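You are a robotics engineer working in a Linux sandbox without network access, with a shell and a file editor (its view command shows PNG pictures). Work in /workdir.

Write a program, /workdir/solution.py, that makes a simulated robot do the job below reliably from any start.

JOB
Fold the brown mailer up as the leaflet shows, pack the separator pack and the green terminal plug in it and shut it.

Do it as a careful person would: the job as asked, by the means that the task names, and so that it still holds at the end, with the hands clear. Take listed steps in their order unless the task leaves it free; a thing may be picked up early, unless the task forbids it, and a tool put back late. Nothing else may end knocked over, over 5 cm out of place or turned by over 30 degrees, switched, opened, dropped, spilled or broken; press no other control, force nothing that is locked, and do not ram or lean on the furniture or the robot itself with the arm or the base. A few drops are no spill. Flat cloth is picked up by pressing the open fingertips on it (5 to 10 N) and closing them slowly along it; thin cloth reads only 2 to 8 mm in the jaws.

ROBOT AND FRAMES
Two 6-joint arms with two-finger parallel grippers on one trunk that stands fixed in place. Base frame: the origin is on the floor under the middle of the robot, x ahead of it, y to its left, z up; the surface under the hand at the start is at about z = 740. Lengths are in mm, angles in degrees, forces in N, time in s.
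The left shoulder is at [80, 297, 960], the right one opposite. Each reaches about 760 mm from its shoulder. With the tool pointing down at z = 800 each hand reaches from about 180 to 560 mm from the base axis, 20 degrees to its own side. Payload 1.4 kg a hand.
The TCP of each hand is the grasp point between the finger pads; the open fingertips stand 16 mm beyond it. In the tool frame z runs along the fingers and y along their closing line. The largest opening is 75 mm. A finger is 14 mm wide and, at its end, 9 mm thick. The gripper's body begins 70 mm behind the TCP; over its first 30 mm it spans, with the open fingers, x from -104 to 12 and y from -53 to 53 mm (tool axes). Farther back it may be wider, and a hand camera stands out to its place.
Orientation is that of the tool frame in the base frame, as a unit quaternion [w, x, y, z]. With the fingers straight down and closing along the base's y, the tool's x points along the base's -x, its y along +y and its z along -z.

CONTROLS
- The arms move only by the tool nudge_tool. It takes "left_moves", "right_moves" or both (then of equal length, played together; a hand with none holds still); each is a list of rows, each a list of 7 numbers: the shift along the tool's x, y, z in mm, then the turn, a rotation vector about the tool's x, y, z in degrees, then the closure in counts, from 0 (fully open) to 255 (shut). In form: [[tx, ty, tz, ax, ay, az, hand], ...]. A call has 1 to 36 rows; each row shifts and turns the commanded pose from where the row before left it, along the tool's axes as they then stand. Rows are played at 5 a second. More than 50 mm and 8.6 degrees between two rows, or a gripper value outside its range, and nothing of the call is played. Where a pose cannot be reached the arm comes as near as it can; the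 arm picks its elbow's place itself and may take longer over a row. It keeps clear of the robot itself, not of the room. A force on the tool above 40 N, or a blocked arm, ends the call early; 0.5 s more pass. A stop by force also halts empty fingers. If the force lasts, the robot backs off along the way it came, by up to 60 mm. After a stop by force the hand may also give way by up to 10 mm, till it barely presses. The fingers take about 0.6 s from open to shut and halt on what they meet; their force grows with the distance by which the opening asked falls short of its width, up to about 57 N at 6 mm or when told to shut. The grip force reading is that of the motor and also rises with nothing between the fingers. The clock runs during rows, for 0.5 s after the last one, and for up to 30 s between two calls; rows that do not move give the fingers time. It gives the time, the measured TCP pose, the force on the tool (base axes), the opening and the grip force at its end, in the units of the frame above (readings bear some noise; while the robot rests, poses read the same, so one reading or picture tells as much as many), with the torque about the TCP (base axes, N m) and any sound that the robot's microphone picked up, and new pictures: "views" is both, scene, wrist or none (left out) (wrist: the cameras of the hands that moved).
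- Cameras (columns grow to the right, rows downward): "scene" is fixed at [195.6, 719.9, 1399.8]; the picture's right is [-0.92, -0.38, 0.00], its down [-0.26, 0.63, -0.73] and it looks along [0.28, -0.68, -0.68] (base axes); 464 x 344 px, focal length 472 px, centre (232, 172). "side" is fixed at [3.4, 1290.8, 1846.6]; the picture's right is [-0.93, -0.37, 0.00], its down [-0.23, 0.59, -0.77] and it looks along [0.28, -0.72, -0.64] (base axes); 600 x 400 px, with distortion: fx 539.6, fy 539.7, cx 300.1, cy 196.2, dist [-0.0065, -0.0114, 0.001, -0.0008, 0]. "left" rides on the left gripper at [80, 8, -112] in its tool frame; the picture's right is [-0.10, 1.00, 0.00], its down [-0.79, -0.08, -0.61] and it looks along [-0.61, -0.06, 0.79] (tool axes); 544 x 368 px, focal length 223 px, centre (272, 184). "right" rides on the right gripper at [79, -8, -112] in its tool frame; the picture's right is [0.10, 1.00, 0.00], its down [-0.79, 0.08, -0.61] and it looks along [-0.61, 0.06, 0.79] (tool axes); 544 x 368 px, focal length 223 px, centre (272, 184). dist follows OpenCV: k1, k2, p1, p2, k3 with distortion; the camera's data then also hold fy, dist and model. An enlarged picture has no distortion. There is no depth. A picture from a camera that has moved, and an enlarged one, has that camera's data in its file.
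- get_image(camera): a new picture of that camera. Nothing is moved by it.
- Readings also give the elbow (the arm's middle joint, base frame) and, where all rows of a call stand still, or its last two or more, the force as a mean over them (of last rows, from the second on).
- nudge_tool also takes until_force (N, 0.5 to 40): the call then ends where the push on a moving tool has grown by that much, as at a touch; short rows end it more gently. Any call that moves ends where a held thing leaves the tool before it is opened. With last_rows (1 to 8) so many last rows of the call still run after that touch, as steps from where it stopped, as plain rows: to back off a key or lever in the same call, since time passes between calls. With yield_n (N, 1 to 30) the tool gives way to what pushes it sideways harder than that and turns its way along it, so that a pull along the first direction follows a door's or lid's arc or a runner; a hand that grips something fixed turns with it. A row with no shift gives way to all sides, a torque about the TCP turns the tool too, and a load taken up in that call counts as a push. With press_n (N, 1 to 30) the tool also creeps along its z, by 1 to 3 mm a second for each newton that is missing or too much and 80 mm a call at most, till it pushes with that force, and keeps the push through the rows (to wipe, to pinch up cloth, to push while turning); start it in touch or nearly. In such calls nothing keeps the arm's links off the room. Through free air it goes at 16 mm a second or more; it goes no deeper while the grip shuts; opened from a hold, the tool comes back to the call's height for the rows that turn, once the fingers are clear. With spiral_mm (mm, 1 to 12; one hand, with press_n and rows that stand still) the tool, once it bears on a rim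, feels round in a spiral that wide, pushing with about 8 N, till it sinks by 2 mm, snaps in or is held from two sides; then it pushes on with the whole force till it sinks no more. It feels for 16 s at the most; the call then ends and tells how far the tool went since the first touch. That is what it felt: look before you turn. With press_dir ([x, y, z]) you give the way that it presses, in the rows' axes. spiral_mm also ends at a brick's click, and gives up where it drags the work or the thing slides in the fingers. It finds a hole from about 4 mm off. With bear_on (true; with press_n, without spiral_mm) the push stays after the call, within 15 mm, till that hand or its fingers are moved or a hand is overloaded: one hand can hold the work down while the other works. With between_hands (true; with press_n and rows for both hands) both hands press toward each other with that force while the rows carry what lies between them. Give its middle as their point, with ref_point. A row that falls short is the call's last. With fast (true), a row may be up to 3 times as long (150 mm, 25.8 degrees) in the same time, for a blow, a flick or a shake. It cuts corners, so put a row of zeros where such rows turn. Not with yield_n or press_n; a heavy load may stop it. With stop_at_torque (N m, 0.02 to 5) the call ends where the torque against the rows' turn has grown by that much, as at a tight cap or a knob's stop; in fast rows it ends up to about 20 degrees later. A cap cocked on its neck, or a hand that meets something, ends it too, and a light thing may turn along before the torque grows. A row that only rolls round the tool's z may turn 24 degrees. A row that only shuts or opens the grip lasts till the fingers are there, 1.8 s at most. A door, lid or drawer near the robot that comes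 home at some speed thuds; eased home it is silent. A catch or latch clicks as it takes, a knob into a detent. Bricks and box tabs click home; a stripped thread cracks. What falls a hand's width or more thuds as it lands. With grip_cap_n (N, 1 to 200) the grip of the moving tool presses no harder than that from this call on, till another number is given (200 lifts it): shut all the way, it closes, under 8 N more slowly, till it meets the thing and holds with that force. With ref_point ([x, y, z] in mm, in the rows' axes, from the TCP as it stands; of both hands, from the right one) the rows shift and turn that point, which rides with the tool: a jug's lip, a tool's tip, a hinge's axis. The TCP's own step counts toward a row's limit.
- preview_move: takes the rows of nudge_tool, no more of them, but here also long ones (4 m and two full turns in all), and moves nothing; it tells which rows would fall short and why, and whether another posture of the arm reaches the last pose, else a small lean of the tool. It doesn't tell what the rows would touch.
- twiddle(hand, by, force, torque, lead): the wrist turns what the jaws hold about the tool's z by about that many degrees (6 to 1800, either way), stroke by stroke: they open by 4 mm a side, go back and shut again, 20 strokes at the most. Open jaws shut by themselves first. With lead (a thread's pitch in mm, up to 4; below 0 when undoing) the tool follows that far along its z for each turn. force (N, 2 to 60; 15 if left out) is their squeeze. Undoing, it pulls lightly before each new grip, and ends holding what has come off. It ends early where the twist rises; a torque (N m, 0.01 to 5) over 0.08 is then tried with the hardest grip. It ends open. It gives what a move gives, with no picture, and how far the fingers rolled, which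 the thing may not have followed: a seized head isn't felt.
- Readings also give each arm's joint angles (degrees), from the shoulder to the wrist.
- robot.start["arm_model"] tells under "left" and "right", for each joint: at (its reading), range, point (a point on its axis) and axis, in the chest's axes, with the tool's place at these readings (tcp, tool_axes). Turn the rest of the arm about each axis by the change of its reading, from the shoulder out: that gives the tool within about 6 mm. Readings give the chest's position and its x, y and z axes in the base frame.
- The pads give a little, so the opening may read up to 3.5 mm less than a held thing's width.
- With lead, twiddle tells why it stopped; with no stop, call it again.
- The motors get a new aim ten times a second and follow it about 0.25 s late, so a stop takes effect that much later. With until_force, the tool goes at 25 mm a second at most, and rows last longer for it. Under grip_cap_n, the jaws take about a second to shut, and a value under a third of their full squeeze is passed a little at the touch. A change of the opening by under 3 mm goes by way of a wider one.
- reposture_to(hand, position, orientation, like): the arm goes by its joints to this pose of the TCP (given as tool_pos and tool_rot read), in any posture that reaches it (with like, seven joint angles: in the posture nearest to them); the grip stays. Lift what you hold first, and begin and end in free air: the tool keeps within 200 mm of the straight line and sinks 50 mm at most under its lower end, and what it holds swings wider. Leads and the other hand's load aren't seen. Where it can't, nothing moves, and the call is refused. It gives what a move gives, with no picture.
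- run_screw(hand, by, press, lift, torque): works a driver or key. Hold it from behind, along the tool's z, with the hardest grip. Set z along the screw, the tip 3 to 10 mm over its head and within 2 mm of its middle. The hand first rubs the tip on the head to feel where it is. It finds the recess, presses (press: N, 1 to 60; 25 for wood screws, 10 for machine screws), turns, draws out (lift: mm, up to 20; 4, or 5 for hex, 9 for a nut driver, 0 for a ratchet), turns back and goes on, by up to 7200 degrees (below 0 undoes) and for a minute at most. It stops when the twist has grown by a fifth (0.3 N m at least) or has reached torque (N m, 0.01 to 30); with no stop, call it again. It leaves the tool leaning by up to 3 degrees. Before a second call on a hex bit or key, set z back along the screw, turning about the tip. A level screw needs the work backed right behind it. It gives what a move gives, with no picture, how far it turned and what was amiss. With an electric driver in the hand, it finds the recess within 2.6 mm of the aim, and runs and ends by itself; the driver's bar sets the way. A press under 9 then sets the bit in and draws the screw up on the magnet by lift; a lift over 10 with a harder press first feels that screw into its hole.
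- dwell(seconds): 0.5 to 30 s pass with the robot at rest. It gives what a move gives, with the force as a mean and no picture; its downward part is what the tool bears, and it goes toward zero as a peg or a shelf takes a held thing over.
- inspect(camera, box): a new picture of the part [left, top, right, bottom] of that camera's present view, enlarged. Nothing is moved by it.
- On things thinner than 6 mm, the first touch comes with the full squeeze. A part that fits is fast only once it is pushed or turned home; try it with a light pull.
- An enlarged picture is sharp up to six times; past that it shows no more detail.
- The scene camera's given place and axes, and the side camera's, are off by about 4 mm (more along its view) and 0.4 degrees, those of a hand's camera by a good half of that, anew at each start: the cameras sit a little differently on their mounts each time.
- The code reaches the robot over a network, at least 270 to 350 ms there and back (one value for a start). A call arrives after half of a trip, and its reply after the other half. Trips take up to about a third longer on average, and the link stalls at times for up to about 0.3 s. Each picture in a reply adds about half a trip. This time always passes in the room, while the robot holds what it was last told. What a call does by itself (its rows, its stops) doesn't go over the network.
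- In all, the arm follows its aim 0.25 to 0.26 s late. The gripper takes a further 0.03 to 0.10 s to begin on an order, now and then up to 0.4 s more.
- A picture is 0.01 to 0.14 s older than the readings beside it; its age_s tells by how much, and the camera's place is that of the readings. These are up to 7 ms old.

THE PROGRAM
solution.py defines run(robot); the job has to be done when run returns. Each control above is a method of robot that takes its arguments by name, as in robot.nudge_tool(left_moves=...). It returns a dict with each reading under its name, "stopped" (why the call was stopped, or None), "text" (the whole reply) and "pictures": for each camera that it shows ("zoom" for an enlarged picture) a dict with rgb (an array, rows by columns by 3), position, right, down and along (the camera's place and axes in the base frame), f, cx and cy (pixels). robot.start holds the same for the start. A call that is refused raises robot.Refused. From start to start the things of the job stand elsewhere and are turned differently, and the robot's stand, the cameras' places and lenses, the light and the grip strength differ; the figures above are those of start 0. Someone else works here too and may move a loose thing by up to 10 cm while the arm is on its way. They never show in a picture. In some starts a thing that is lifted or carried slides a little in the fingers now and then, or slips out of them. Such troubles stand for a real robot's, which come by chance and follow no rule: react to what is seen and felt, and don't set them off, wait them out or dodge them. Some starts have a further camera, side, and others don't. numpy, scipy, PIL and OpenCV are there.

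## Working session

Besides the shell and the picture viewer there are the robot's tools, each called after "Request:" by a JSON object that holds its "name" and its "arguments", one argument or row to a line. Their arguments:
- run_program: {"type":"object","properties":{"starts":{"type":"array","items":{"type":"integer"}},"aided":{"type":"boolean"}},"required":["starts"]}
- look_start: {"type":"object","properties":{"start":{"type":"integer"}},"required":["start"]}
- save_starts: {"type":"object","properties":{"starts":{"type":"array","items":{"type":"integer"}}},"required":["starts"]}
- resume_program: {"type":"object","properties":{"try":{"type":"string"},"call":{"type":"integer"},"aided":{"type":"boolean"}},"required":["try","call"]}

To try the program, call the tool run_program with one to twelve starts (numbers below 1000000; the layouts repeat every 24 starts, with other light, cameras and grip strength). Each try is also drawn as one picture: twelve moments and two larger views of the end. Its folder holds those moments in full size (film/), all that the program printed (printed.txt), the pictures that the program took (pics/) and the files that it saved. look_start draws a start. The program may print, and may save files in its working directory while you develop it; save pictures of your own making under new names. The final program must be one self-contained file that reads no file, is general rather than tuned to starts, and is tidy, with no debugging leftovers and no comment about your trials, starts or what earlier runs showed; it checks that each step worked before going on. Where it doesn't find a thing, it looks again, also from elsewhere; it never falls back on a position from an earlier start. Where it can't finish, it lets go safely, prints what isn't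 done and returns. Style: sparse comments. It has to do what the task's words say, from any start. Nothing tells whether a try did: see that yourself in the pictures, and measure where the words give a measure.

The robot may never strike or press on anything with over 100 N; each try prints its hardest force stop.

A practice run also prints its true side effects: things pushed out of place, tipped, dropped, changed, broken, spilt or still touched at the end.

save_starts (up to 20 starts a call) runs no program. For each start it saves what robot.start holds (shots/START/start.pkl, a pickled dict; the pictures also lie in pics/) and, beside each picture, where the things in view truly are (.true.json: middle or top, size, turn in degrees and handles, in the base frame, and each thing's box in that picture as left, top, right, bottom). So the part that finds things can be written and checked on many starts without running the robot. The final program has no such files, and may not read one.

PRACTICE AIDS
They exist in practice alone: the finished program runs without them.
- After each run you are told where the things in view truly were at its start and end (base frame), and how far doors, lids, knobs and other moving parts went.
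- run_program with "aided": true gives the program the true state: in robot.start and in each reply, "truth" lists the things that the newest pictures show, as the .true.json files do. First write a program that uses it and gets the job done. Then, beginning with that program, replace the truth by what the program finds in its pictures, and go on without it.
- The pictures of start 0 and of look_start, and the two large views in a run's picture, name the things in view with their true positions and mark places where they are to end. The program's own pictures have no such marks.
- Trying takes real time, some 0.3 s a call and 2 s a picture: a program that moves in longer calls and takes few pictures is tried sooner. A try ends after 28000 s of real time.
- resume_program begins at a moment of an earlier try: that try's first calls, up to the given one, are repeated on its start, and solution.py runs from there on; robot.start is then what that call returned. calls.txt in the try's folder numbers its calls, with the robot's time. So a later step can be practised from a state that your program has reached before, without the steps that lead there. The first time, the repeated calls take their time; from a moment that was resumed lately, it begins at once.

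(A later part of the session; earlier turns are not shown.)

```bash
cd /workdir && cat src/a_base.py src/b_box.py
```

```text
"""Folds a roll-end mailer, packs two things in it and shuts it."""
from collections import namedtuple

import cv2
import numpy as np
from scipy.ndimage import map_coordinates
from scipy.spatial.transform import Rotation

TABLE = 740.0
HANDS = ("left", "right")
SIDE = {"left": -1, "right": 1}
OTHER = {"left": "right", "right": "left"}
OPEN, SHUT = 0, 255
UP = np.array([0.0, 0.0, 1.0])
DOWN = np.diag([-1.0, 1.0, -1.0])


class Trouble(Exception):
    pass


def sin(a):
    return np.sin(np.radians(a))


def cos(a):
    return np.cos(np.radians(a))


def wrap(a):
    return (a + 180) % 360 - 180


def azimuth(d):
    return np.degrees(np.arctan2(d[1], d[0]))


def rot(vector):
    return cv2.Rodrigues(np.radians(np.array(vector, float)))[0]


def unrot(R):
    return np.degrees(cv2.Rodrigues(np.array(R, float))[0][:, 0])


def rx(a):
    return rot([a, 0, 0])


def ry(a):
    return rot([0, a, 0])


def rz(a):
    return rot([0, 0, a])


def gap(width):
    return float(np.clip(255 * (1 - width / 75), 0, 255))


class Frame:
    """An origin and axes in the base frame; mirrored axes turn a right hand's moves into a left hand's."""

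    def __init__(self, origin, R):
        self.origin, self.R = np.array(origin, float), R

    def __call__(self, x, y, z):
        return self.origin + self.R @ [x, y, z]

    def local(self, p):
        return (p - self.origin) @ self.R

    def sub(self, x, y, turn=0, z=0):
        return Frame(self(x, y, z), self.R @ rz(turn))

    def side(self, hand):
        return Frame(self.origin, self.R @ np.diag([SIDE[hand], 1.0, 1.0]))

    def tool(self, camera, lean=0, toward=None, first=np.eye(3)):
        """Fingers down, the camera at an azimuth, the hand leaning toward an azimuth (the camera's if none)."""
        toward = camera if toward is None else toward
        R = self.R @ first @ rz(toward) @ ry(lean) @ rz(camera - toward + 180) @ DOWN
        return R * [1, np.sign(np.linalg.det(R)), 1]


WORLD = Frame([0, 0, TABLE], np.eye(3))

# ---------------------------------------------------------------- arms

JOINT_SIGN = {"left": np.array([-1.0, 1, 1, 1, 1, 1]), "right": np.array([1.0, 1, 1, 1, -1, -1])}
JOINT_ZERO = np.array([0.0, 0, 90, 90, 90, 0])
JOINT_LOW = np.array([-148.0, -88, 2, -88, 2, -118])
JOINT_HIGH = np.array([173.0, 118, 175, 88, 178, 118])
JOINT_AXIS = np.array([[0.0, 0, 1], [0, 1, 0], [0, 1, 0], [0, 1, 0], [1, 0, 0], [0, 0, 1]])
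JOINT_POINT = np.array([[0.0, 0, 0], [20, 0, 960], [20, 0, 1224], [265, 0, 1284], [265, 0, 1210], [265, 0, 1210]])
JOINT_STIFFNESS = np.array([80.0, 80, 80, 10, 10, 10])
JOINT_FRICTION = np.array([0.32, 1.1, 0.55, 0.6, 0.7, 0.47])
JOINT_MIDDLE = np.array([20.0, 30, 100, 35, 90, 0])
TIP_AT_ZERO = np.array([221.0, 0, 1027.7])
FOOT = {"left": np.array([60.0, 300, 0]), "right": np.array([60.0, -300, 0])}
TIP = np.array([0.0, 0, 16])


def forward(hand, q):
    """The fingertips' pose, and each joint's point and axis."""
    R, t, points, axes = np.eye(3), FOOT[hand], [], []
    for axis, point, sign, a in zip(JOINT_AXIS, JOINT_POINT, JOINT_SIGN[hand], q - JOINT_ZERO):
        points.append(R @ point + t)
        axes.append(R @ axis * sign)
        Q = rot(axis * a * sign)
        t = t + R @ (point - Q @ point)
        R = R @ Q
    return R @ TIP_AT_ZERO + t, R @ DOWN, np.array(points), np.array(axes)


def inverse(hand, p, R):
    """The joint angles for a pose of the fingertips, and their least margin in degrees."""
    G = R @ DOWN
    wrist = p - FOOT[hand] + G @ (JOINT_POINT[4] - TIP_AT_ZERO)
    a1 = azimuth(wrist)
    M = rz(-a1) @ G
    pitch, a5, a6 = np.degrees([np.arctan2(M[0, 2], M[2, 2]), -np.arcsin(np.clip(M[1, 2], -1, 1)),
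                                np.arctan2(M[1, 0], M[1, 1])])
    r = np.hypot(*wrist[:2]) + 74 * sin(pitch) - 20
    z = wrist[2] + 74 * cos(pitch) - 960
    upper, fore = 264, np.hypot(245, 60)
    c = (r * r + z * z - upper ** 2 - fore ** 2) / (2 * upper * fore)
    bend = np.degrees(np.arccos(np.clip(c, -1, 1)))
    a2 = azimuth([z, r]) - azimuth([upper + fore * cos(bend), fore * sin(bend)])
    a3 = bend - azimuth([60, 245])
    q = np.array([a1, a2, a3, pitch - a2 - a3, a5, a6]) * JOINT_SIGN[hand] + JOINT_ZERO
    return q, min((q - JOINT_LOW).min(), (JOINT_HIGH - q).min(), bend - 12 - 100 * max(c - 1, 0))


def torques(points, axes, at, force):
    return np.einsum("ij,ij->i", axes, np.cross(at - points, force)) / 1000


def weight_torques(hand, q):
    p, R, points, axes = forward(hand, q)
    links = [((points[1] + points[2]) / 2, 1.3, 2), ((points[2] + points[3]) / 2, 1.0, 3),
             ((points[3] + points[4]) / 2, 0.45, 4), (points[4] + R @ [0, 0, 20], 0.4, 5),
             (p + R @ [-35, 0, -111], 0.7, 6)]
    return sum(torques(points, axes, c, -9.81 * m * UP) * (np.arange(6) < n) for c, m, n in links)


def error_terms(hand, q):
    """What a joint's reading is off by is a sum of these: an offset, a flex and a gain."""
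    return np.array([np.ones(6), weight_torques(hand, q), np.radians(q - JOINT_MIDDLE)])


Aim = namedtuple("Aim", "p R grip force at", defaults=(None, None, None, (0, 0, 0), (0, 0, 0)))


class Arm:
    """Turns true fingertip poses into commands that allow for the joints' errors, friction and softness."""

    def __init__(self, name, reading):
        self.name, self.drift = name, np.zeros(6)
        self.errors, self.camera_error = np.zeros((3, 6)), np.zeros(6)
        self.read(reading)
        self.aim = Aim(grip=gap(self.width))
        self.resync()

    def read(self, reading):
        w, x, y, z = reading[self.name + "_tool_rot"]
        R = Rotation.from_quat([x, y, z, w]).as_matrix()
        self.measured = np.array(reading[self.name + "_tool_pos"]) + R @ TIP, R
        self.q = inverse(self.name, *self.measured)[0]
        self.width = reading[self.name + "_grip_width"]
        self.force = np.array(reading[self.name + "_force"])

    def resync(self):
        self.command, self.q_aim = self.measured, self.q
        self.aim = Aim(*self.pose(), self.aim.grip)

    def error(self, q):
        return (self.errors * error_terms(self.name, q)).sum(0)

    def pose(self):
        return forward(self.name, self.q + self.error(self.q))[:2]

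    def recalibrate(self, errors, camera_error):
        self.errors, self.camera_error = errors, camera_error
        p, R = forward(self.name, self.q_aim + self.error(self.q_aim))[:2]
        self.aim = self.aim._replace(p=p, R=R)

    def solve(self, aim):
        true, margin = inverse(self.name, aim.p, aim.R)
        q = true - self.error(true - self.error(true))
        return true, q, min(margin, (q - JOINT_LOW).min() - 2, (JOINT_HIGH - q).min() - 2)

    def steps(self, aims, step, turn, swing):
        last, out = self.aim, []
        for aim in aims:
            aim = Aim(*(old if new is None else new for old, new in zip(last, aim)))
            w, push = unrot(last.R.T @ aim.R), np.subtract(aim.force, last.force)
            n = max(np.linalg.norm(aim.p - last.p) / step, np.linalg.norm(w) / turn, np.linalg.norm(push) / 4, 1)
            if swing:
                start, end = (inverse(self.name, a.p, a.R)[0] for a in (last, aim))
                n = max(n, np.abs(end - start).max() / turn)
            n = int(np.ceil(n - 1e-6))
            for t in np.arange(1, n + 1) / n:
                p, R = last.p + (aim.p - last.p) * t, last.R @ rot(w * t)
                if swing and t < 1:
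                    p, R = forward(self.name, start + (end - start) * t)[:2]
                out.append(Aim(p, R, aim.grip, last.force + push * t, aim.at))
            last = aim
        return out

    def commands(self, steps):
        q_last, drift, out = self.q_aim, self.drift, []
        for aim in steps:
            true, q, margin = self.solve(aim)
            if margin < 0:
                raise Trouble(f"the {self.name} hand cannot reach {aim.p.round()}")
            drift, q_last = np.clip(drift + (q - q_last) / 0.25, -1, 1), q
            free = max(0, 1 - np.linalg.norm(aim.force) / 6)
            give = np.degrees(torques(*forward(self.name, true)[2:], aim.p + aim.at, aim.force) / JOINT_STIFFNESS)
            out.append(np.clip(q + free * drift * JOINT_FRICTION + give, JOINT_LOW + 1.5, JOINT_HIGH - 1.5))
        return out, q_last, drift

    def rows(self, joints, grips):
        (p, R), out = self.command, []
        for q, grip in zip(joints, grips):
            P, Q = forward(self.name, q)[:2]
            shift = R.T @ (P - Q @ TIP - p + R @ TIP)
            out.append([*map(float, shift), *map(float, unrot(R.T @ Q)), int(round(grip))])
            p, R = P, Q
        return out, (p, R)


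class Arms:
    def __init__(self, robot):
        self.robot, self.reply, self.heard = robot, robot.start, ""
        self.arm = {h: Arm(h, robot.start) for h in HANDS}

    def __getitem__(self, hand):
        return self.arm[hand]

    def take(self, reply):
        self.reply = reply
        self.heard += " ".join(line for line in reply["text"].lower().splitlines() if "sound" in line or "heard" in line)
        for arm in self.arm.values():
            arm.read(reply)

    def play(self, joints, grips, check=True, **options):
        """Plays joint commands, halving any step that is too long for one row."""
        for _ in range(4):
            rows = {h: self[h].rows(joints[h], grips[h])[0] for h in joints}
            sizes = np.array([[np.linalg.norm(np.divide(r[:6], [48, 48, 48, 8.2, 8.2, 8.2])) for r in v] for v in rows.values()])
            for i in np.flatnonzero(sizes.max(0) > 1)[::-1]:
                for h in joints:
                    before = joints[h][i - 1] if i else inverse(h, *self[h].command)[0]
                    joints[h].insert(i, (before + joints[h][i]) / 2)
                    grips[h].insert(i, grips[h][i])
            if sizes.max() <= 1:
                break
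        for i in range(0, sizes.shape[1], 36):
            parts = {h: self[h].rows(joints[h][i:i + 36], grips[h][i:i + 36]) for h in joints}
            moves = {h + "_moves": part[0] for h, part in parts.items()}
            text = self.robot.preview_move(**moves)["text"] if check else ""
            if "fall short" in text:
                if i:
                    self.hold_still(joints)
                raise Trouble(text)
            self.take(self.robot.nudge_tool(**moves, **options))
            for h, part in parts.items():
                self[h].command = part[1]
                self[h].aim = self[h].aim._replace(grip=part[0][-1][6])
            if self.reply["stopped"]:
                for h in joints:
                    self[h].resync()
                raise Trouble(self.reply["stopped"])

    def hold_still(self, hands):
        for h in hands:
            command = self[h].command
            self[h].resync()
            self[h].command = command

    def move(self, paths, step=25, turn=6, wait=0, swing=False, **options):
        steps = {h: self[h].steps(aims, step, turn, swing) for h, aims in paths.items()}
        count = max(map(len, steps.values())) + wait
        steps = {h: s + s[-1:] * (count - len(s)) for h, s in steps.items()}
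        plans = {h: self[h].commands(s) for h, s in steps.items()}
        self.play({h: plan[0] for h, plan in plans.items()}, {h: [a.grip for a in s] for h, s in steps.items()}, **options)
        for h, plan in plans.items():
            self[h].aim, self[h].q_aim, self[h].drift = steps[h][-1], *plan[1:]

    def go(self, hand, *aims, **options):
        self.move({hand: aims}, **options)

    def settle(self, *hands, tolerance=1.5, tries=3):
        """Nudges joints that friction has left short of their aim."""
        for _ in range(tries):
            joints = {}
            for arm in map(self.arm.get, hands):
                if np.linalg.norm(arm.pose()[0] - arm.aim.p) > tolerance:
                    lead, short = inverse(arm.name, *arm.command)[0] - arm.q, arm.q_aim - arm.q
                    off, way = np.abs(short) > 0.17, np.sign(short)
                    extra = np.clip(way * lead - np.abs(short) + 0.2, JOINT_FRICTION, 2 * JOINT_FRICTION)
                    joints[arm.name] = [np.where(off, arm.q_aim + way * extra, arm.q + lead / 2)]
                    arm.drift = np.where(off, way, arm.drift)
            if not joints:
                break
            self.play(joints, {h: [self[h].aim.grip] for h in joints}, check=False)

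    def dwell(self, seconds):
        self.take(self.robot.dwell(seconds=seconds))

# ---------------------------------------------------------------- the mailer

# In the mailer's frame x runs to its right and y toward the lid.
CARD = 1.5
HALF_WIDTH, HALF_DEPTH, HEIGHT = 85.6, 53.4, 60.0
Panel = namedtuple("Panel", "parent hinge heading outline")


def both_halves(half):
    return half + [(-x, y) for x, y in half[::-1]]


def make_panels():
    ear = [(83.4, 55.3), (129, 55.3), (132.7, 59), (132.7, 96), (108, 109.7), (83.4, 111.3)]
    panels = {
        "base": Panel(None, (0, 0), 0, both_halves([(85.6, -53.4), (85.6, 53.4)])),
        "front wall": Panel("base", (0, -53.4), 270, both_halves([(4, -102.7), (9, -106.7), (11, -113), (83.4, -113), (83.4, -53.4)])),
        "back wall": Panel("base", (0, 53.4), 90, both_halves([(83.4, 53.4), (83.4, 113.5)])),
        "lid": Panel("back wall", (0, 113.5), 90, both_halves([(77.8, 113.5), (77.8, 218)])),
        "tuck flap": Panel("lid", (0, 218), 90, both_halves([(73.5, 218), (73.5, 249), (71.5, 258.5), (66.5, 266), (59, 270.5), (51, 272)])),
    }
    for hand, s in SIDE.items():
        for name, parent, x, outline in (
                ("front ear", "front wall", 83.4, [(x, -y) for x, y in ear[::-1]]),
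                ("back ear", "back wall", 83.4, ear),
                ("outer wall", "base", 85.6, [(85.6, -54), (145.9, -54), (145.9, 54), (85.6, 54)]),
                ("wall top", hand + " outer wall", 145.9, [(145.9, -51.3), (150.6, -51.3), (150.6, 51.3), (145.9, 51.3)]),
                ("inner wall", hand + " wall top", 150.6, [(150.6, -51.3), (208.8, -48.8), (208.8, 48.8), (150.6, 51.3)]),
                ("lid wing", "lid", 77.8, [(77.8, 115), (84, 115), (95, 120), (103, 126), (112, 135), (121, 146), (129.4, 159),
                                           (129.4, 194.5), (77.8, 212.5)])):
            panels[f"{hand} {name}"] = Panel(parent, (s * x, 0), 90 - 90 * s, [(s * x, y) for x, y in outline[::s]])
    return panels


PANELS = make_panels()


def unfold(frame, angles):
    """For each panel, the frame that takes its flat outline to where it stands."""
    frames = {None: frame.sub(0, 0, z=CARD / 2)}
    for name, panel in PANELS.items():
        parent, pivot = frames[panel.parent], np.array([*panel.hinge, 0])
        Q = rot(np.array([sin(panel.heading), -cos(panel.heading), 0]) * angles.get(name, 0))
        frames[name] = Frame(parent(*(pivot - Q @ pivot)), parent.R @ Q)
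    return frames
```

```bash
cd /workdir && cat src/d_skills.py src/e_job.py steps.py
```

```text
# ---------------------------------------------------------------- folding moves

def hinge_of(box, hand, name, along=0):
    """A frame on a flat flap's hinge, its x toward the free edge, and the flap's length."""
    panel = PANELS[name]
    x, y = np.abs(panel.hinge[0]), panel.hinge[1]
    frame = box.side(hand).sub(x, along) if x else box.side(hand).sub(along, y, panel.heading)
    return frame, np.abs(np.subtract(panel.outline, panel.hinge) @ [cos(panel.heading), sin(panel.heading)]).max()


def astride(hinge, length, camera, width=75, rocked=-1.5, z=1, grip=OPEN, press=0, share=0.4):
    """An open hand over a flat flap: the far finger pins the card behind the hinge, the near one is at the edge."""
    tilt, lean = ry(-rocked), 15
    p = hinge(length + 3 - 75, 0, z) + hinge.R @ tilt @ [width / 2, 0, 5.5 * sin(lean)]
    return Aim(p, hinge.tool(camera, lean, first=tilt), grip, -press * UP, (share - 0.5) * width * hinge.R @ tilt[:, 0])


def round_hinge(length, angle, preload=6, depth=12):
    """Where a fingertip pushes a flap to an angle: below its edge at first, then on its outer face."""
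    t = np.clip((angle - 80) / 50, 0, 1)
    edge = np.array([length * cos(angle) - preload, 0, max(length * sin(angle) - depth, 6)])
    face = np.array([(length - depth - 1) * cos(angle) + 4 * sin(angle), 0, (length - depth - 1) * sin(angle) + 4])
    return edge * (1 - t) + face * t


def between(start, end, step=9):
    return np.linspace(start, end, int(abs(end - start) / step) + 2)


def sweep(hinge, length, start, end, preload=6):
    return [Aim(hinge(*round_hinge(length, a, preload))) for a in between(start, end)]


def on_back_ear(box, hand, wall, lag, out=0, ear=90, along=30):
    """A hand on a back ear when the back wall is at this angle; it leans toward the robot by that, less the lag."""
    side = box.side(hand)
    Q = rx(wall) @ ry(90 - ear) @ rx(-lag)
    p = side(83.4, HALF_DEPTH, CARD / 2) + side.R @ (rx(wall) @ ([0, 30, 0] + ry(90 - ear) @ [0, 0, along]) + Q @ [0, 0, out])
    return Aim(p, side.tool(270, first=Q))

# ---------------------------------------------------------------- the job

SURVEY = ((190, 0, 130, 270, 10, None), (140, 60, 80, 270, 30, None), (140, -10, 70, 270, 25, 0), (125, 20, 70, 240, 0, None),
          (130, 0, 70, 305, 0, None), (155, 30, 140, 0, 0, None), (130, -60, 80, 0, 25, None), (155, 60, 90, 22, 10, 0),
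          (200, 110, 120, 315, 30, None))
FLAT_SPOT = WORLD.sub(322, 0, -90)
WORK_SPOT = WORLD.sub(385, 0, -90)
NONE = np.zeros(3)


class Job:
    def __init__(self, robot):
        self.robot, self.arms = robot, Arms(robot)
        self.box, self.angles = None, {}

    def views(self, *hands):
        return [View(self.robot.get_image(camera=h)["pictures"][h], self.arms[h]) for h in hands]

    def look(self, *hands, scan={}, free=()):
        """Updates the mailer's pose; hinges in scan are sought over a range of angles, free ones near their last."""
        views = self.views(*hands)
        box, angles, *_ = track(views, self.box, self.angles, unsure=list(scan), reaches=(14, 8, 5))
        for name, (low, high) in scan.items():
            angles[name] = max(between(low, high, 2.5), key=lambda a: evidence(views, Shape(box, {**angles, name: a}), name))
        self.box, self.angles, count, share = track(views, box, angles, [*scan, *free])
        return count, share

    def survey(self):
        pictures = self.robot.start["pictures"]
        views = [View(pictures["scene"])] + [View(pictures[h], self.arms[h]) for h in HANDS]
        stand = WORLD.sub(350, np.clip(find_blank(views)[0].origin[1], -60, 80), -90)
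        views = []
        for x, y, z, *attitude in SURVEY:
            self.arms.move({h: [Aim(stand.side(h)(x, y, z), stand.side(h).tool(*attitude), OPEN)] for h in HANDS},
                           step=35, turn=7, swing=True, wait=2)
            views += self.views(*HANDS)
        self.box, seen = calibrate(self.arms, views, find_blank(views)[0])
        return seen

    def aside(self, hand):
        side = self.box.side(hand)
        self.arms.go(hand, Aim(side(200, -10, 125), side.tool(300, 25), force=NONE), step=35, swing=True)

    def pry(self, hand, name, along, camera):
        """Pinches a flat flap's edge and rocks the hand until the crease keeps the edge off the table."""
        arms = self.arms
        for attempt in range(10):
            flap = *hinge_of(self.box, hand, name, along), camera
            arms.go(hand, astride(*flap, z=45), swing=not attempt, wait=2, grip_cap_n=200)
            self.look(hand, scan={name: (0, 40)})
            if self.angles[name] > 11:
                return
            flap = *hinge_of(self.box, hand, name, along + (0, 6, -6)[attempt % 3]), camera
            arms.go(hand, astride(*flap, z=4), step=15, wait=1)
            arms.settle(hand, tries=1)
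            arms.go(hand, astride(*flap, press=18), wait=1, check=False)
            arms.go(hand, astride(*flap, 70, grip=SHUT, press=18), wait=4, grip_cap_n=17, check=False)
            width = arms[hand].width
            arms.go(hand, *[astride(*flap, width - 0.07 * a, a, grip=SHUT, press=17, share=0.1) for a in between(0, 34, 6)], check=False)
            arms.go(hand, *[astride(*flap, 75, 34, press=10, share=0.1)] * 2, astride(*flap, 75, 34, z=25), grip_cap_n=200, check=False)
        raise Trouble(f"the {name} could not be lifted")

    def hold_base(self, hand):
        side = self.box.side(hand)
        self.arms.go(hand, Aim(side(48, 5, 80), side.tool(0, 20), OPEN), swing=True)
        self.arms.go(hand, Aim(side(48, 5, 6)), Aim(side(48, 5, 3), force=-15 * UP), wait=1)

    def rise(self, hand, height=70):
        self.arms.go(hand, Aim(self.arms[hand].aim.p + 5 * UP, force=NONE), Aim(self.arms[hand].aim.p + height * UP))

    def crease_back_ear(self, hand):
        name, arms = hand + " back ear", self.arms
        hinge, length = hinge_of(self.box, hand, name, 84)
        arms.go(hand, Aim(hinge(length + 14, 0, 60), hinge.tool(270, 30, 0), SHUT), Aim(hinge(length + 14, 0, 6)), wait=1)
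        arms.go(hand, *sweep(hinge, length, 20, 20), step=8, wait=1)
        arms.go(hand, *sweep(hinge, length, 20, 182), wait=4)
        arms.go(hand, *sweep(hinge, length, 178, 100, 0), Aim(hinge(30, 0, length - 12)), Aim(hinge(40, 10, 90), hinge.tool(270, 15, 0), OPEN), wait=1)
        self.look(hand, scan={name: (0, 120)})

    def grip_back_ear(self, hand, lag):
        def on(out):
            return on_back_ear(self.box, hand, self.angles.get("back wall", 0), lag, out, self.angles[hand + " back ear"])
        self.arms.go(hand, on(55)._replace(grip=gap(36)), swing=True, wait=2)
        self.look(hand, free=[hand + " back ear"])
        self.arms.go(hand, on(25), on(0), step=15, wait=1)
        self.arms.settle(hand)
        self.arms.go(hand, Aim(grip=SHUT), wait=3, grip_cap_n=45)

    def raise_back(self):
        arms = self.arms
        self.grip_back_ear("right", 15)
        arms.go("right", *[on_back_ear(self.box, "right", a, 15)._replace(force=-2 * UP) for a in between(0, 55, 6)], wait=1)
        self.angles["back wall"] = 55
        self.look("left", scan={"back wall": (35, 65)})
        self.grip_back_ear("left", 52)
        arms.move({h: [on_back_ear(WORK_SPOT, h, 55, lag)._replace(force=NONE)] for h, lag in (("left", 52), ("right", 15))}, step=8, turn=1.5, wait=1)
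        self.box = WORK_SPOT
        arms.go("right", Aim(grip=gap(30)), on_back_ear(self.box, "right", 55, 15, 60), grip_cap_n=200)
        self.aside("right")
        arms.go("left", *[on_back_ear(self.box, "left", a, 52)._replace(force=-2 * UP) for a in between(55, 88, 6)],
                on_back_ear(self.box, "left", 89, 52, ear=80)._replace(force=-10 * UP), wait=1)
        self.angles.update({"back wall": 90, "left back ear": 80})
        self.look("right", free=["back wall", "lid", "right back ear"])

    def raise_front(self, hand):
        arms, (hinge, length) = self.arms, hinge_of(self.box, hand, "front wall", 62)
        arms.go(hand, Aim(hinge(length + 12, 0, 80), hinge.tool(90, 25), SHUT), swing=True)
        arms.go(hand, Aim(hinge(length + 12, 0, 7)), wait=1)
        arms.go(hand, *sweep(hinge, length, 20, 20), step=8, wait=1)
        arms.go(hand, *sweep(hinge, length, 20, 146), wait=1)
        arms.dwell(30)
        arms.go(hand, *sweep(hinge, length, 140, 95, 0), Aim(hinge(35, 0, length - 12)), Aim(hinge(35, 40, 100), grip=OPEN), wait=1)
        self.look(hand, scan={"front wall": (0, 110)})

    def turn_front_ear(self, hand):
        arms, side = self.arms, self.box.side(hand)
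        corner = side.sub(83.4, -HALF_DEPTH - 35 * cos(self.angles["front wall"]))

        def behind(a, z=32, off=6):
            return Aim(corner(39 * cos(a) + off * sin(a), 39 * sin(a) - off * cos(a), z))
        arms.go(hand, behind(0, 90, 18)._replace(R=side.tool(0, 25), grip=SHUT), behind(0, off=18), wait=1)
        arms.go(hand, *map(behind, between(0, 155)), wait=8)
        arms.go(hand, *map(behind, between(150, 60)), behind(45, off=12), Aim(side(150, -40, 110), grip=OPEN), wait=1)
        self.look(hand, scan={hand + " front ear": (0, 120)}, free=["front wall"])

    def roll_side(self, hand):
        arms, side = self.arms, self.box.side(hand)

        def finger(x, z, width, tilt):
            return Aim(side(x, -6, z) + side.R @ ry(tilt)[:, 0] * width / 2, side.tool(270, 33, first=ry(tilt)), gap(width))

        def pushing(outer, inner, width, tilt, depth=12):
            x, _, z = round_hinge(58.2, outer + inner, 6, depth)
            return finger(HALF_WIDTH + 65 * cos(outer) + x, max(65 * sin(outer) + z - 6 * (outer + inner < 15), 7), width, tilt)
        arms.go(hand, finger(224, 70, 0, 25), swing=True)
        arms.go(hand, finger(224, 7, 0, 25), wait=1)
        arms.go(hand, finger(202, 7, 0, 25), step=8, wait=1)
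        for a in ((8, 18, 0, 25), (20, 25, 0, 25), (35, 30, 0, 25, 15), (50, 35, 0, 25, 18), (65, 38, 10, 25, 20), (80, 40, 35, 25, 20),
                  (90, 45, 54, 25, 18), (90, 65, 54, 25, 16), (90, 90, 52, 22, 14)):
            arms.go(hand, pushing(*a), step=12)
            self.note(a)
        for a in ((44, 46, 44, 14), (50, 34, 37, 7), (59, 25, 28, 2), (70, 21, 16, 0)):
            arms.go(hand, finger(*a), step=8, wait=1)
            self.note(a)
        arms.go(hand, finger(83.5, 20, 0, 0), step=6, wait=3, grip_cap_n=20)
        self.note("shut")

    def note(self, *a):
        pass
def flat(J):
    for h in HANDS: J.aside(h)
    J.pry('right','front wall',45,90)
    for h in ('right','left'):
        J.pry(h,h+' inner wall',0,270); J.pry(h,h+' back ear',80,270); J.aside(h)
    J.mark('pried')
    for h in ('right','left'):
        J.hold_base(OTHER[h]); J.crease_back_ear(h); J.rise(OTHER[h]); J.aside(h); J.aside(OTHER[h])
    J.mark('ears')
def walls(J):
    J.raise_back(); J.mark('back')
    J.raise_front('right'); J.mark('front')
    J.turn_front_ear('right'); J.mark('fear')
def roll(J):
    J.roll_side('right'); J.mark('roll')
```

```bash
cd /workdir && cat src/c_vision.py
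```

```text
# ---------------------------------------------------------------- seeing

class View:
    """A picture, the pose of its camera, and its colours measured against the table's."""

    def __init__(self, picture, arm=None):
        self.f, self.centre = picture["f"], np.array([picture["cx"], picture["cy"]]) - 0.5
        self.camera = Frame(picture["position"], np.array([picture[k] for k in ("right", "down", "along")]).T)
        self.size = np.array(picture["rgb"].shape[1::-1])
        r, g, b = np.log(cv2.GaussianBlur(picture["rgb"].astype(np.float32), (0, 0), 0.7) + 10).transpose(2, 0, 1)
        light, warm, green = (r + g + b) / 3, r - b, g - (r + b) / 2
        bright = light > np.percentile(light, 70)
        table = bright & (warm <= np.percentile(warm[bright], 40))
        self.light, self.warm, self.green = (c - np.median(c[table]) for c in (light, warm, green))
        self.card = (self.warm > 0.27) & (self.green < 0.12 + 0.15 * self.warm)
        self.bare = (np.abs(self.warm) < 0.2) & (self.light > -0.7)
        if arm:
            p, R = arm.measured
            self.hand, self.q, self.terms = arm.name, arm.q, error_terms(arm.name, arm.q)
            self.mount = Frame((self.camera.origin - p) @ R, R.T @ self.camera.R)
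            self.camera = self.placed(arm.errors, arm.camera_error)

    def placed(self, errors, camera_error):
        p, R = forward(self.hand, self.q + (errors * self.terms).sum(0))[:2]
        return Frame(p + R @ (self.mount.origin + camera_error[:3]), R @ rot(camera_error[3:]) @ self.mount.R)

    def project(self, points, camera=None):
        d = (camera or self.camera).local(points)
        return d[..., :2] / np.maximum(d[..., 2:], 1) * self.f + self.centre

    def rays(self, pixels):
        return np.c_[(pixels - self.centre) / self.f, np.ones(len(pixels))] @ self.camera.R.T

    def shows(self, pixels, border=2):
        return ((pixels >= border) & (pixels < self.size - 1 - border)).all(-1)

    def sample(self, image, pixels):
        return map_coordinates(image.astype(np.float32), [pixels[..., 1], pixels[..., 0]], order=1, mode="nearest")


def edge_samples():
    owner, points, tangents = [], [], []
    for i, panel in enumerate(PANELS.values()):
        corners = np.array([(x, y, 0) for x, y in panel.outline])
        for a, b in zip(corners, np.roll(corners, -1, 0)):
            length = np.linalg.norm(b - a)
            for t in np.linspace(0, 1, int(length / 4) + 2)[1:-1] if length > 7 else ():
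                p = a + (b - a) * t
                if abs(p[0]) < 208 or not 15 < abs(p[1]) < 41:
                    owner.append(i)
                    points.append(p)
                    tangents.append((b - a) / length)
    return np.array(owner), np.array(points), np.array(tangents)


def panel_masks():
    masks = np.zeros((len(PANELS), 600, 600), np.uint8)
    for mask, panel in zip(masks, PANELS.values()):
        cv2.fillPoly(mask, [np.round((np.array(panel.outline) + 300) * 16).astype(np.int32)], 1, shift=4)
    return masks.astype(bool)


EDGE_OWNER, EDGE_POINTS, EDGE_TANGENTS = edge_samples()
MASKS = panel_masks()


class Shape:
    """The mailer at a pose with its hinges at given angles."""

    def __init__(self, frame, angles):
        frames = unfold(frame, angles)
        self.origins, self.axes = (np.array([getattr(frames[n], k) for n in PANELS]) for k in ("origin", "R"))
        self.points = self.origins[EDGE_OWNER] + np.einsum("nij,nj->ni", self.axes[EDGE_OWNER], EDGE_POINTS)

    def hit(self, view, pixels):
        """The nearest panel at each pixel, or -1."""
        start = np.einsum("pi,pij->pj", view.camera.origin - self.origins, self.axes)[:, None]
        way = view.rays(pixels) @ self.axes
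        depth = -start[..., 2] / np.where(way[..., 2] == 0, 1e-9, way[..., 2])
        x, y = np.clip(start[..., :2] + way[..., :2] * depth[..., None] + 300.5, 0, 599).astype(int).transpose(2, 0, 1)
        depth = np.where(MASKS[np.arange(len(PANELS))[:, None], y, x] & (depth > 0), depth, np.inf)
        return np.where(np.isfinite(depth.min(0)), depth.argmin(0), -1)

    def edges(self, view):
        """The edge samples in sight: their numbers, pixels, outward normals and whether the table lies beyond."""
        pixels = view.project(self.points)
        along = view.project(self.points + np.einsum("nij,nj->ni", self.axes[EDGE_OWNER], EDGE_TANGENTS)) - pixels
        normals = along[:, ::-1] * [1, -1] / (np.linalg.norm(along, axis=1, keepdims=True) + 1e-9)
        ahead, behind = (self.hit(view, pixels + s * normals) for s in (2.5, -2.5))
        normals[ahead == EDGE_OWNER] *= -1
        beyond = np.where(ahead == EDGE_OWNER, behind, ahead)
        far = self.hit(view, pixels + 5 * normals)
        bent = np.abs((self.axes[beyond, :, 2] * self.axes[EDGE_OWNER, :, 2]).sum(1)) < 0.85
        outline = (beyond < 0) & (far < 0)
        seen = ((ahead == EDGE_OWNER) != (behind == EDGE_OWNER)) & view.shows(pixels) & (outline | (beyond >= 0) & bent)
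        return np.flatnonzero(seen), pixels[seen], normals[seen], outline[seen]


def find_edges(view, pixels, normals, outline, reach):
    """Looks along each normal for the edge; gives its offset in pixels and its strength."""
    s = np.arange(-reach - 2.5, reach + 2.6, 0.5)
    line = pixels[:, None] + normals[:, None] * s[:, None]
    light, warm = view.sample(view.light, line), view.sample(view.warm, line)
    rise, fade = light[:, 10:] - light[:, :-10], warm[:, :-10] - warm[:, 10:]
    on_table = (light[:, 10:] > -1) & (rise > 0) & (warm[:, :-10] > 0.27) & (warm[:, 10:] < 0.3)
    on_card = np.minimum(warm[:, :-10], warm[:, 10:]) > 0.27
    strength = np.where(outline[:, None], np.clip(fade, 0, 0.5) * on_table, np.abs(rise) * on_card)
    rows, best = np.arange(len(pixels)), np.argmax(strength * (1 - 0.3 * np.abs(s[5:-5]) / max(reach, 3)), 1)
    window = best[:, None] + np.arange(10)
    way = np.where(outline, 1, np.sign(rise[rows, best]))[:, None]
    weight = np.maximum(np.diff(light)[rows[:, None], window] * way, 0) ** 2 + 1e-9
    return (weight * (s[window] + 0.25)).sum(1) / weight.sum(1), strength[rows, best]


def carried_by(hinges):
    """Which edge samples move with any of these hinges."""
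    moving = set(hinges)
    for name, panel in PANELS.items():
        if panel.parent in moving:
            moving.add(name)
    return np.array([name in moving for name in PANELS])[EDGE_OWNER]


def match(view, shape, reach, unsure=()):
    numbers, pixels, normals, outline = shape.edges(view)
    offset, strength = find_edges(view, pixels, normals, outline, reach)
    found = (strength > np.where(outline, 0.2, 0.12)) & ~carried_by(unsure)[numbers] & (outline | (reach < 6))
    return numbers[found], (pixels + normals * offset[:, None])[found], normals[found]


def misfit(view, shape, matched, camera=None):
    numbers, pixels, normals = matched
    return ((view.project(shape.points[numbers], camera) - pixels) * normals).sum(1)


def find_blank(views):
    """The flat blank's frame, from a plan of the table that all views add to."""
    cell = 4
    x, y = np.meshgrid(np.arange(-100, 900, cell), np.arange(-560, 560, cell))
    grid = np.dstack([x, y, np.full(x.shape, TABLE)])
    plan, seen = np.zeros(x.shape, np.float32), np.ones(x.shape, np.float32)
    for view in views:
        pixels = view.project(grid)
        vote = view.sample(view.card.astype(np.float32) - view.bare, pixels) * view.shows(pixels)
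        plan, seen = plan + vote, seen + np.abs(vote)
    blank = MASKS.any(0).astype(np.uint8)
    stencil = cv2.resize(2 * blank.astype(np.float32) - cv2.dilate(blank, np.ones((45, 45))), None, fx=1 / cell, fy=1 / cell, interpolation=cv2.INTER_AREA)
    middle, best = 300 / cell - 0.5, (-np.inf,)
    for turn in range(-180, 180, 4):
        turned = cv2.warpAffine(stencil, cv2.getRotationMatrix2D((middle, middle), -turn, 1), stencil.shape)
        _, score, _, (i, j) = cv2.minMaxLoc(cv2.matchTemplate(plan / seen, turned, cv2.TM_CCORR))
        best = max(best, (score / np.abs(stencil).sum(), x[0, i] + middle * cell, y[j, 0] + middle * cell, turn))
    return WORLD.sub(*best[1:]), best[0]


def moved(frame, x):
    return Frame(frame.origin + x[:3], rot(x[3:6]) @ frame.R)


def refine(residuals, x, scale, rounds=2):
    """Robust least squares from x, with x itself as the residuals of the prior; gives the covariance too."""
    for _ in range(rounds):
        r = residuals(x)
        J = np.array([residuals(x + d) - r for d in np.eye(len(x)) * 1e-3]).T * 1e3
        step = np.zeros(len(x))
        for _ in range(5):
            weighted = J.T / (1 + ((r + J @ step) / scale) ** 2)
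            covariance = np.linalg.inv(weighted @ J + np.eye(len(x)))
            step = -covariance @ (weighted @ r + x)
        x = x + step
    return x, covariance


def resect(view, shape):
    """Where the camera must be to see the shape as it does, and how firmly each direction is known."""
    start, x, spread = view.camera, np.zeros(6), 30
    for reach in (30, 20, 12, 6, 4, 3):
        matched = match(view, shape, reach)
        x, covariance = refine(lambda x: misfit(view, shape, matched, moved(start, x * spread)), x, reach / 6)
        view.camera = moved(start, x * spread)
    close = np.abs(misfit(view, shape, matched)) < 1
    found, view.camera = view.camera, start
    return (found, covariance * spread ** 2 * 0.6) if close.sum() > max(45, 0.7 * len(close)) else None


def calibrate(arms, views, blank):
    """Fits the joints' errors, the cameras' mounts and the blank's pose to views of the flat blank."""
    spread = np.r_[[3.0] * 6, [1.0] * 6, [2.0] * 6, [2.0] * 3, [0.25] * 3]
    floor, sights = np.diag([0.7, 0.7, 0.7, 0.2, 0.2, 0.2]) ** 2, []
    for view in views:
        found = resect(view, Shape(blank, {}))
        if found:
            sights.append((view, found[0], np.linalg.cholesky(np.linalg.inv(found[1] + floor)).T))

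    def unpack(x):
        parts = {h: (p[:18].reshape(3, 6), p[18:]) for h, p in zip(HANDS, x[3:].reshape(2, -1) * spread)}
        return blank.sub(*x[:3] * 30), parts

    def residuals(x):
        frame, parts = unpack(x)
        out = np.zeros((len(sights), 6))
        for row, (view, seen, weight) in zip(out, sights):
            camera = view.placed(*parts[view.hand])
            row[:] = weight @ np.r_[blank(*frame.local(camera.origin)) - seen.origin, unrot(blank.R @ frame.R.T @ camera.R @ seen.R.T)]
        return out.ravel()

    x = np.zeros(3 + 2 * len(spread))
    for scale in (50, 10, 4):
        x = refine(residuals, x, scale, 1)[0]
    frame, parts = unpack(x)
    for hand, (errors, camera_error) in parts.items():
        arms[hand].recalibrate(errors, camera_error)
    for view in views:
        view.camera = view.placed(*parts[view.hand])
    good = np.linalg.norm(residuals(x).reshape(-1, 6), axis=1) < 7
    return frame, {h: int(sum(ok and s[0].hand == h for ok, s in zip(good, sights))) for h in HANDS}


def track(views, frame, angles, free=(), unsure=(), reaches=(5, 3), spread=15):
    """Refines the mailer's pose and the free hinges' angles; also gives the share of edges found where they belong."""
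    x = np.zeros(3 + len(free))

    def state(x):
        turned = {name: angles.get(name, 0) + 10 * a for name, a in zip(free, x[3:])}
        return frame.sub(*x[:3] * [spread, spread, spread / 2]), {**angles, **turned}

    for reach in reaches:
        matches = [match(view, Shape(*state(x)), reach, unsure) for view in views]

        def residuals(x):
            shape = Shape(*state(x))
            return np.concatenate([misfit(view, shape, m) for view, m in zip(views, matches)]) / 2

        x = refine(residuals, x, reach / 8)[0]
    close = np.abs(residuals(x)) < 0.7
    return *state(x), int(close.sum()), close.mean() if len(close) else 0


def evidence(views, shape, hinge):
    """How well the pictures bear out the edges that move with this hinge."""
    wanted, score = carried_by([hinge]), 0
    for view in views:
        numbers, pixels, normals, outline = shape.edges(view)
        keep = wanted[numbers] & (view.sample(view.warm, pixels - 3 * normals) + view.sample(view.light, pixels - 3 * normals) > -0.9)
        offset, strength = find_edges(view, pixels[keep], normals[keep], outline[keep], 1.5)
        score += (np.clip(strength / np.where(outline[keep], 0.3, 0.2), 0, 1) * (np.abs(offset) < 2) - 0.4).sum()
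    return score
```

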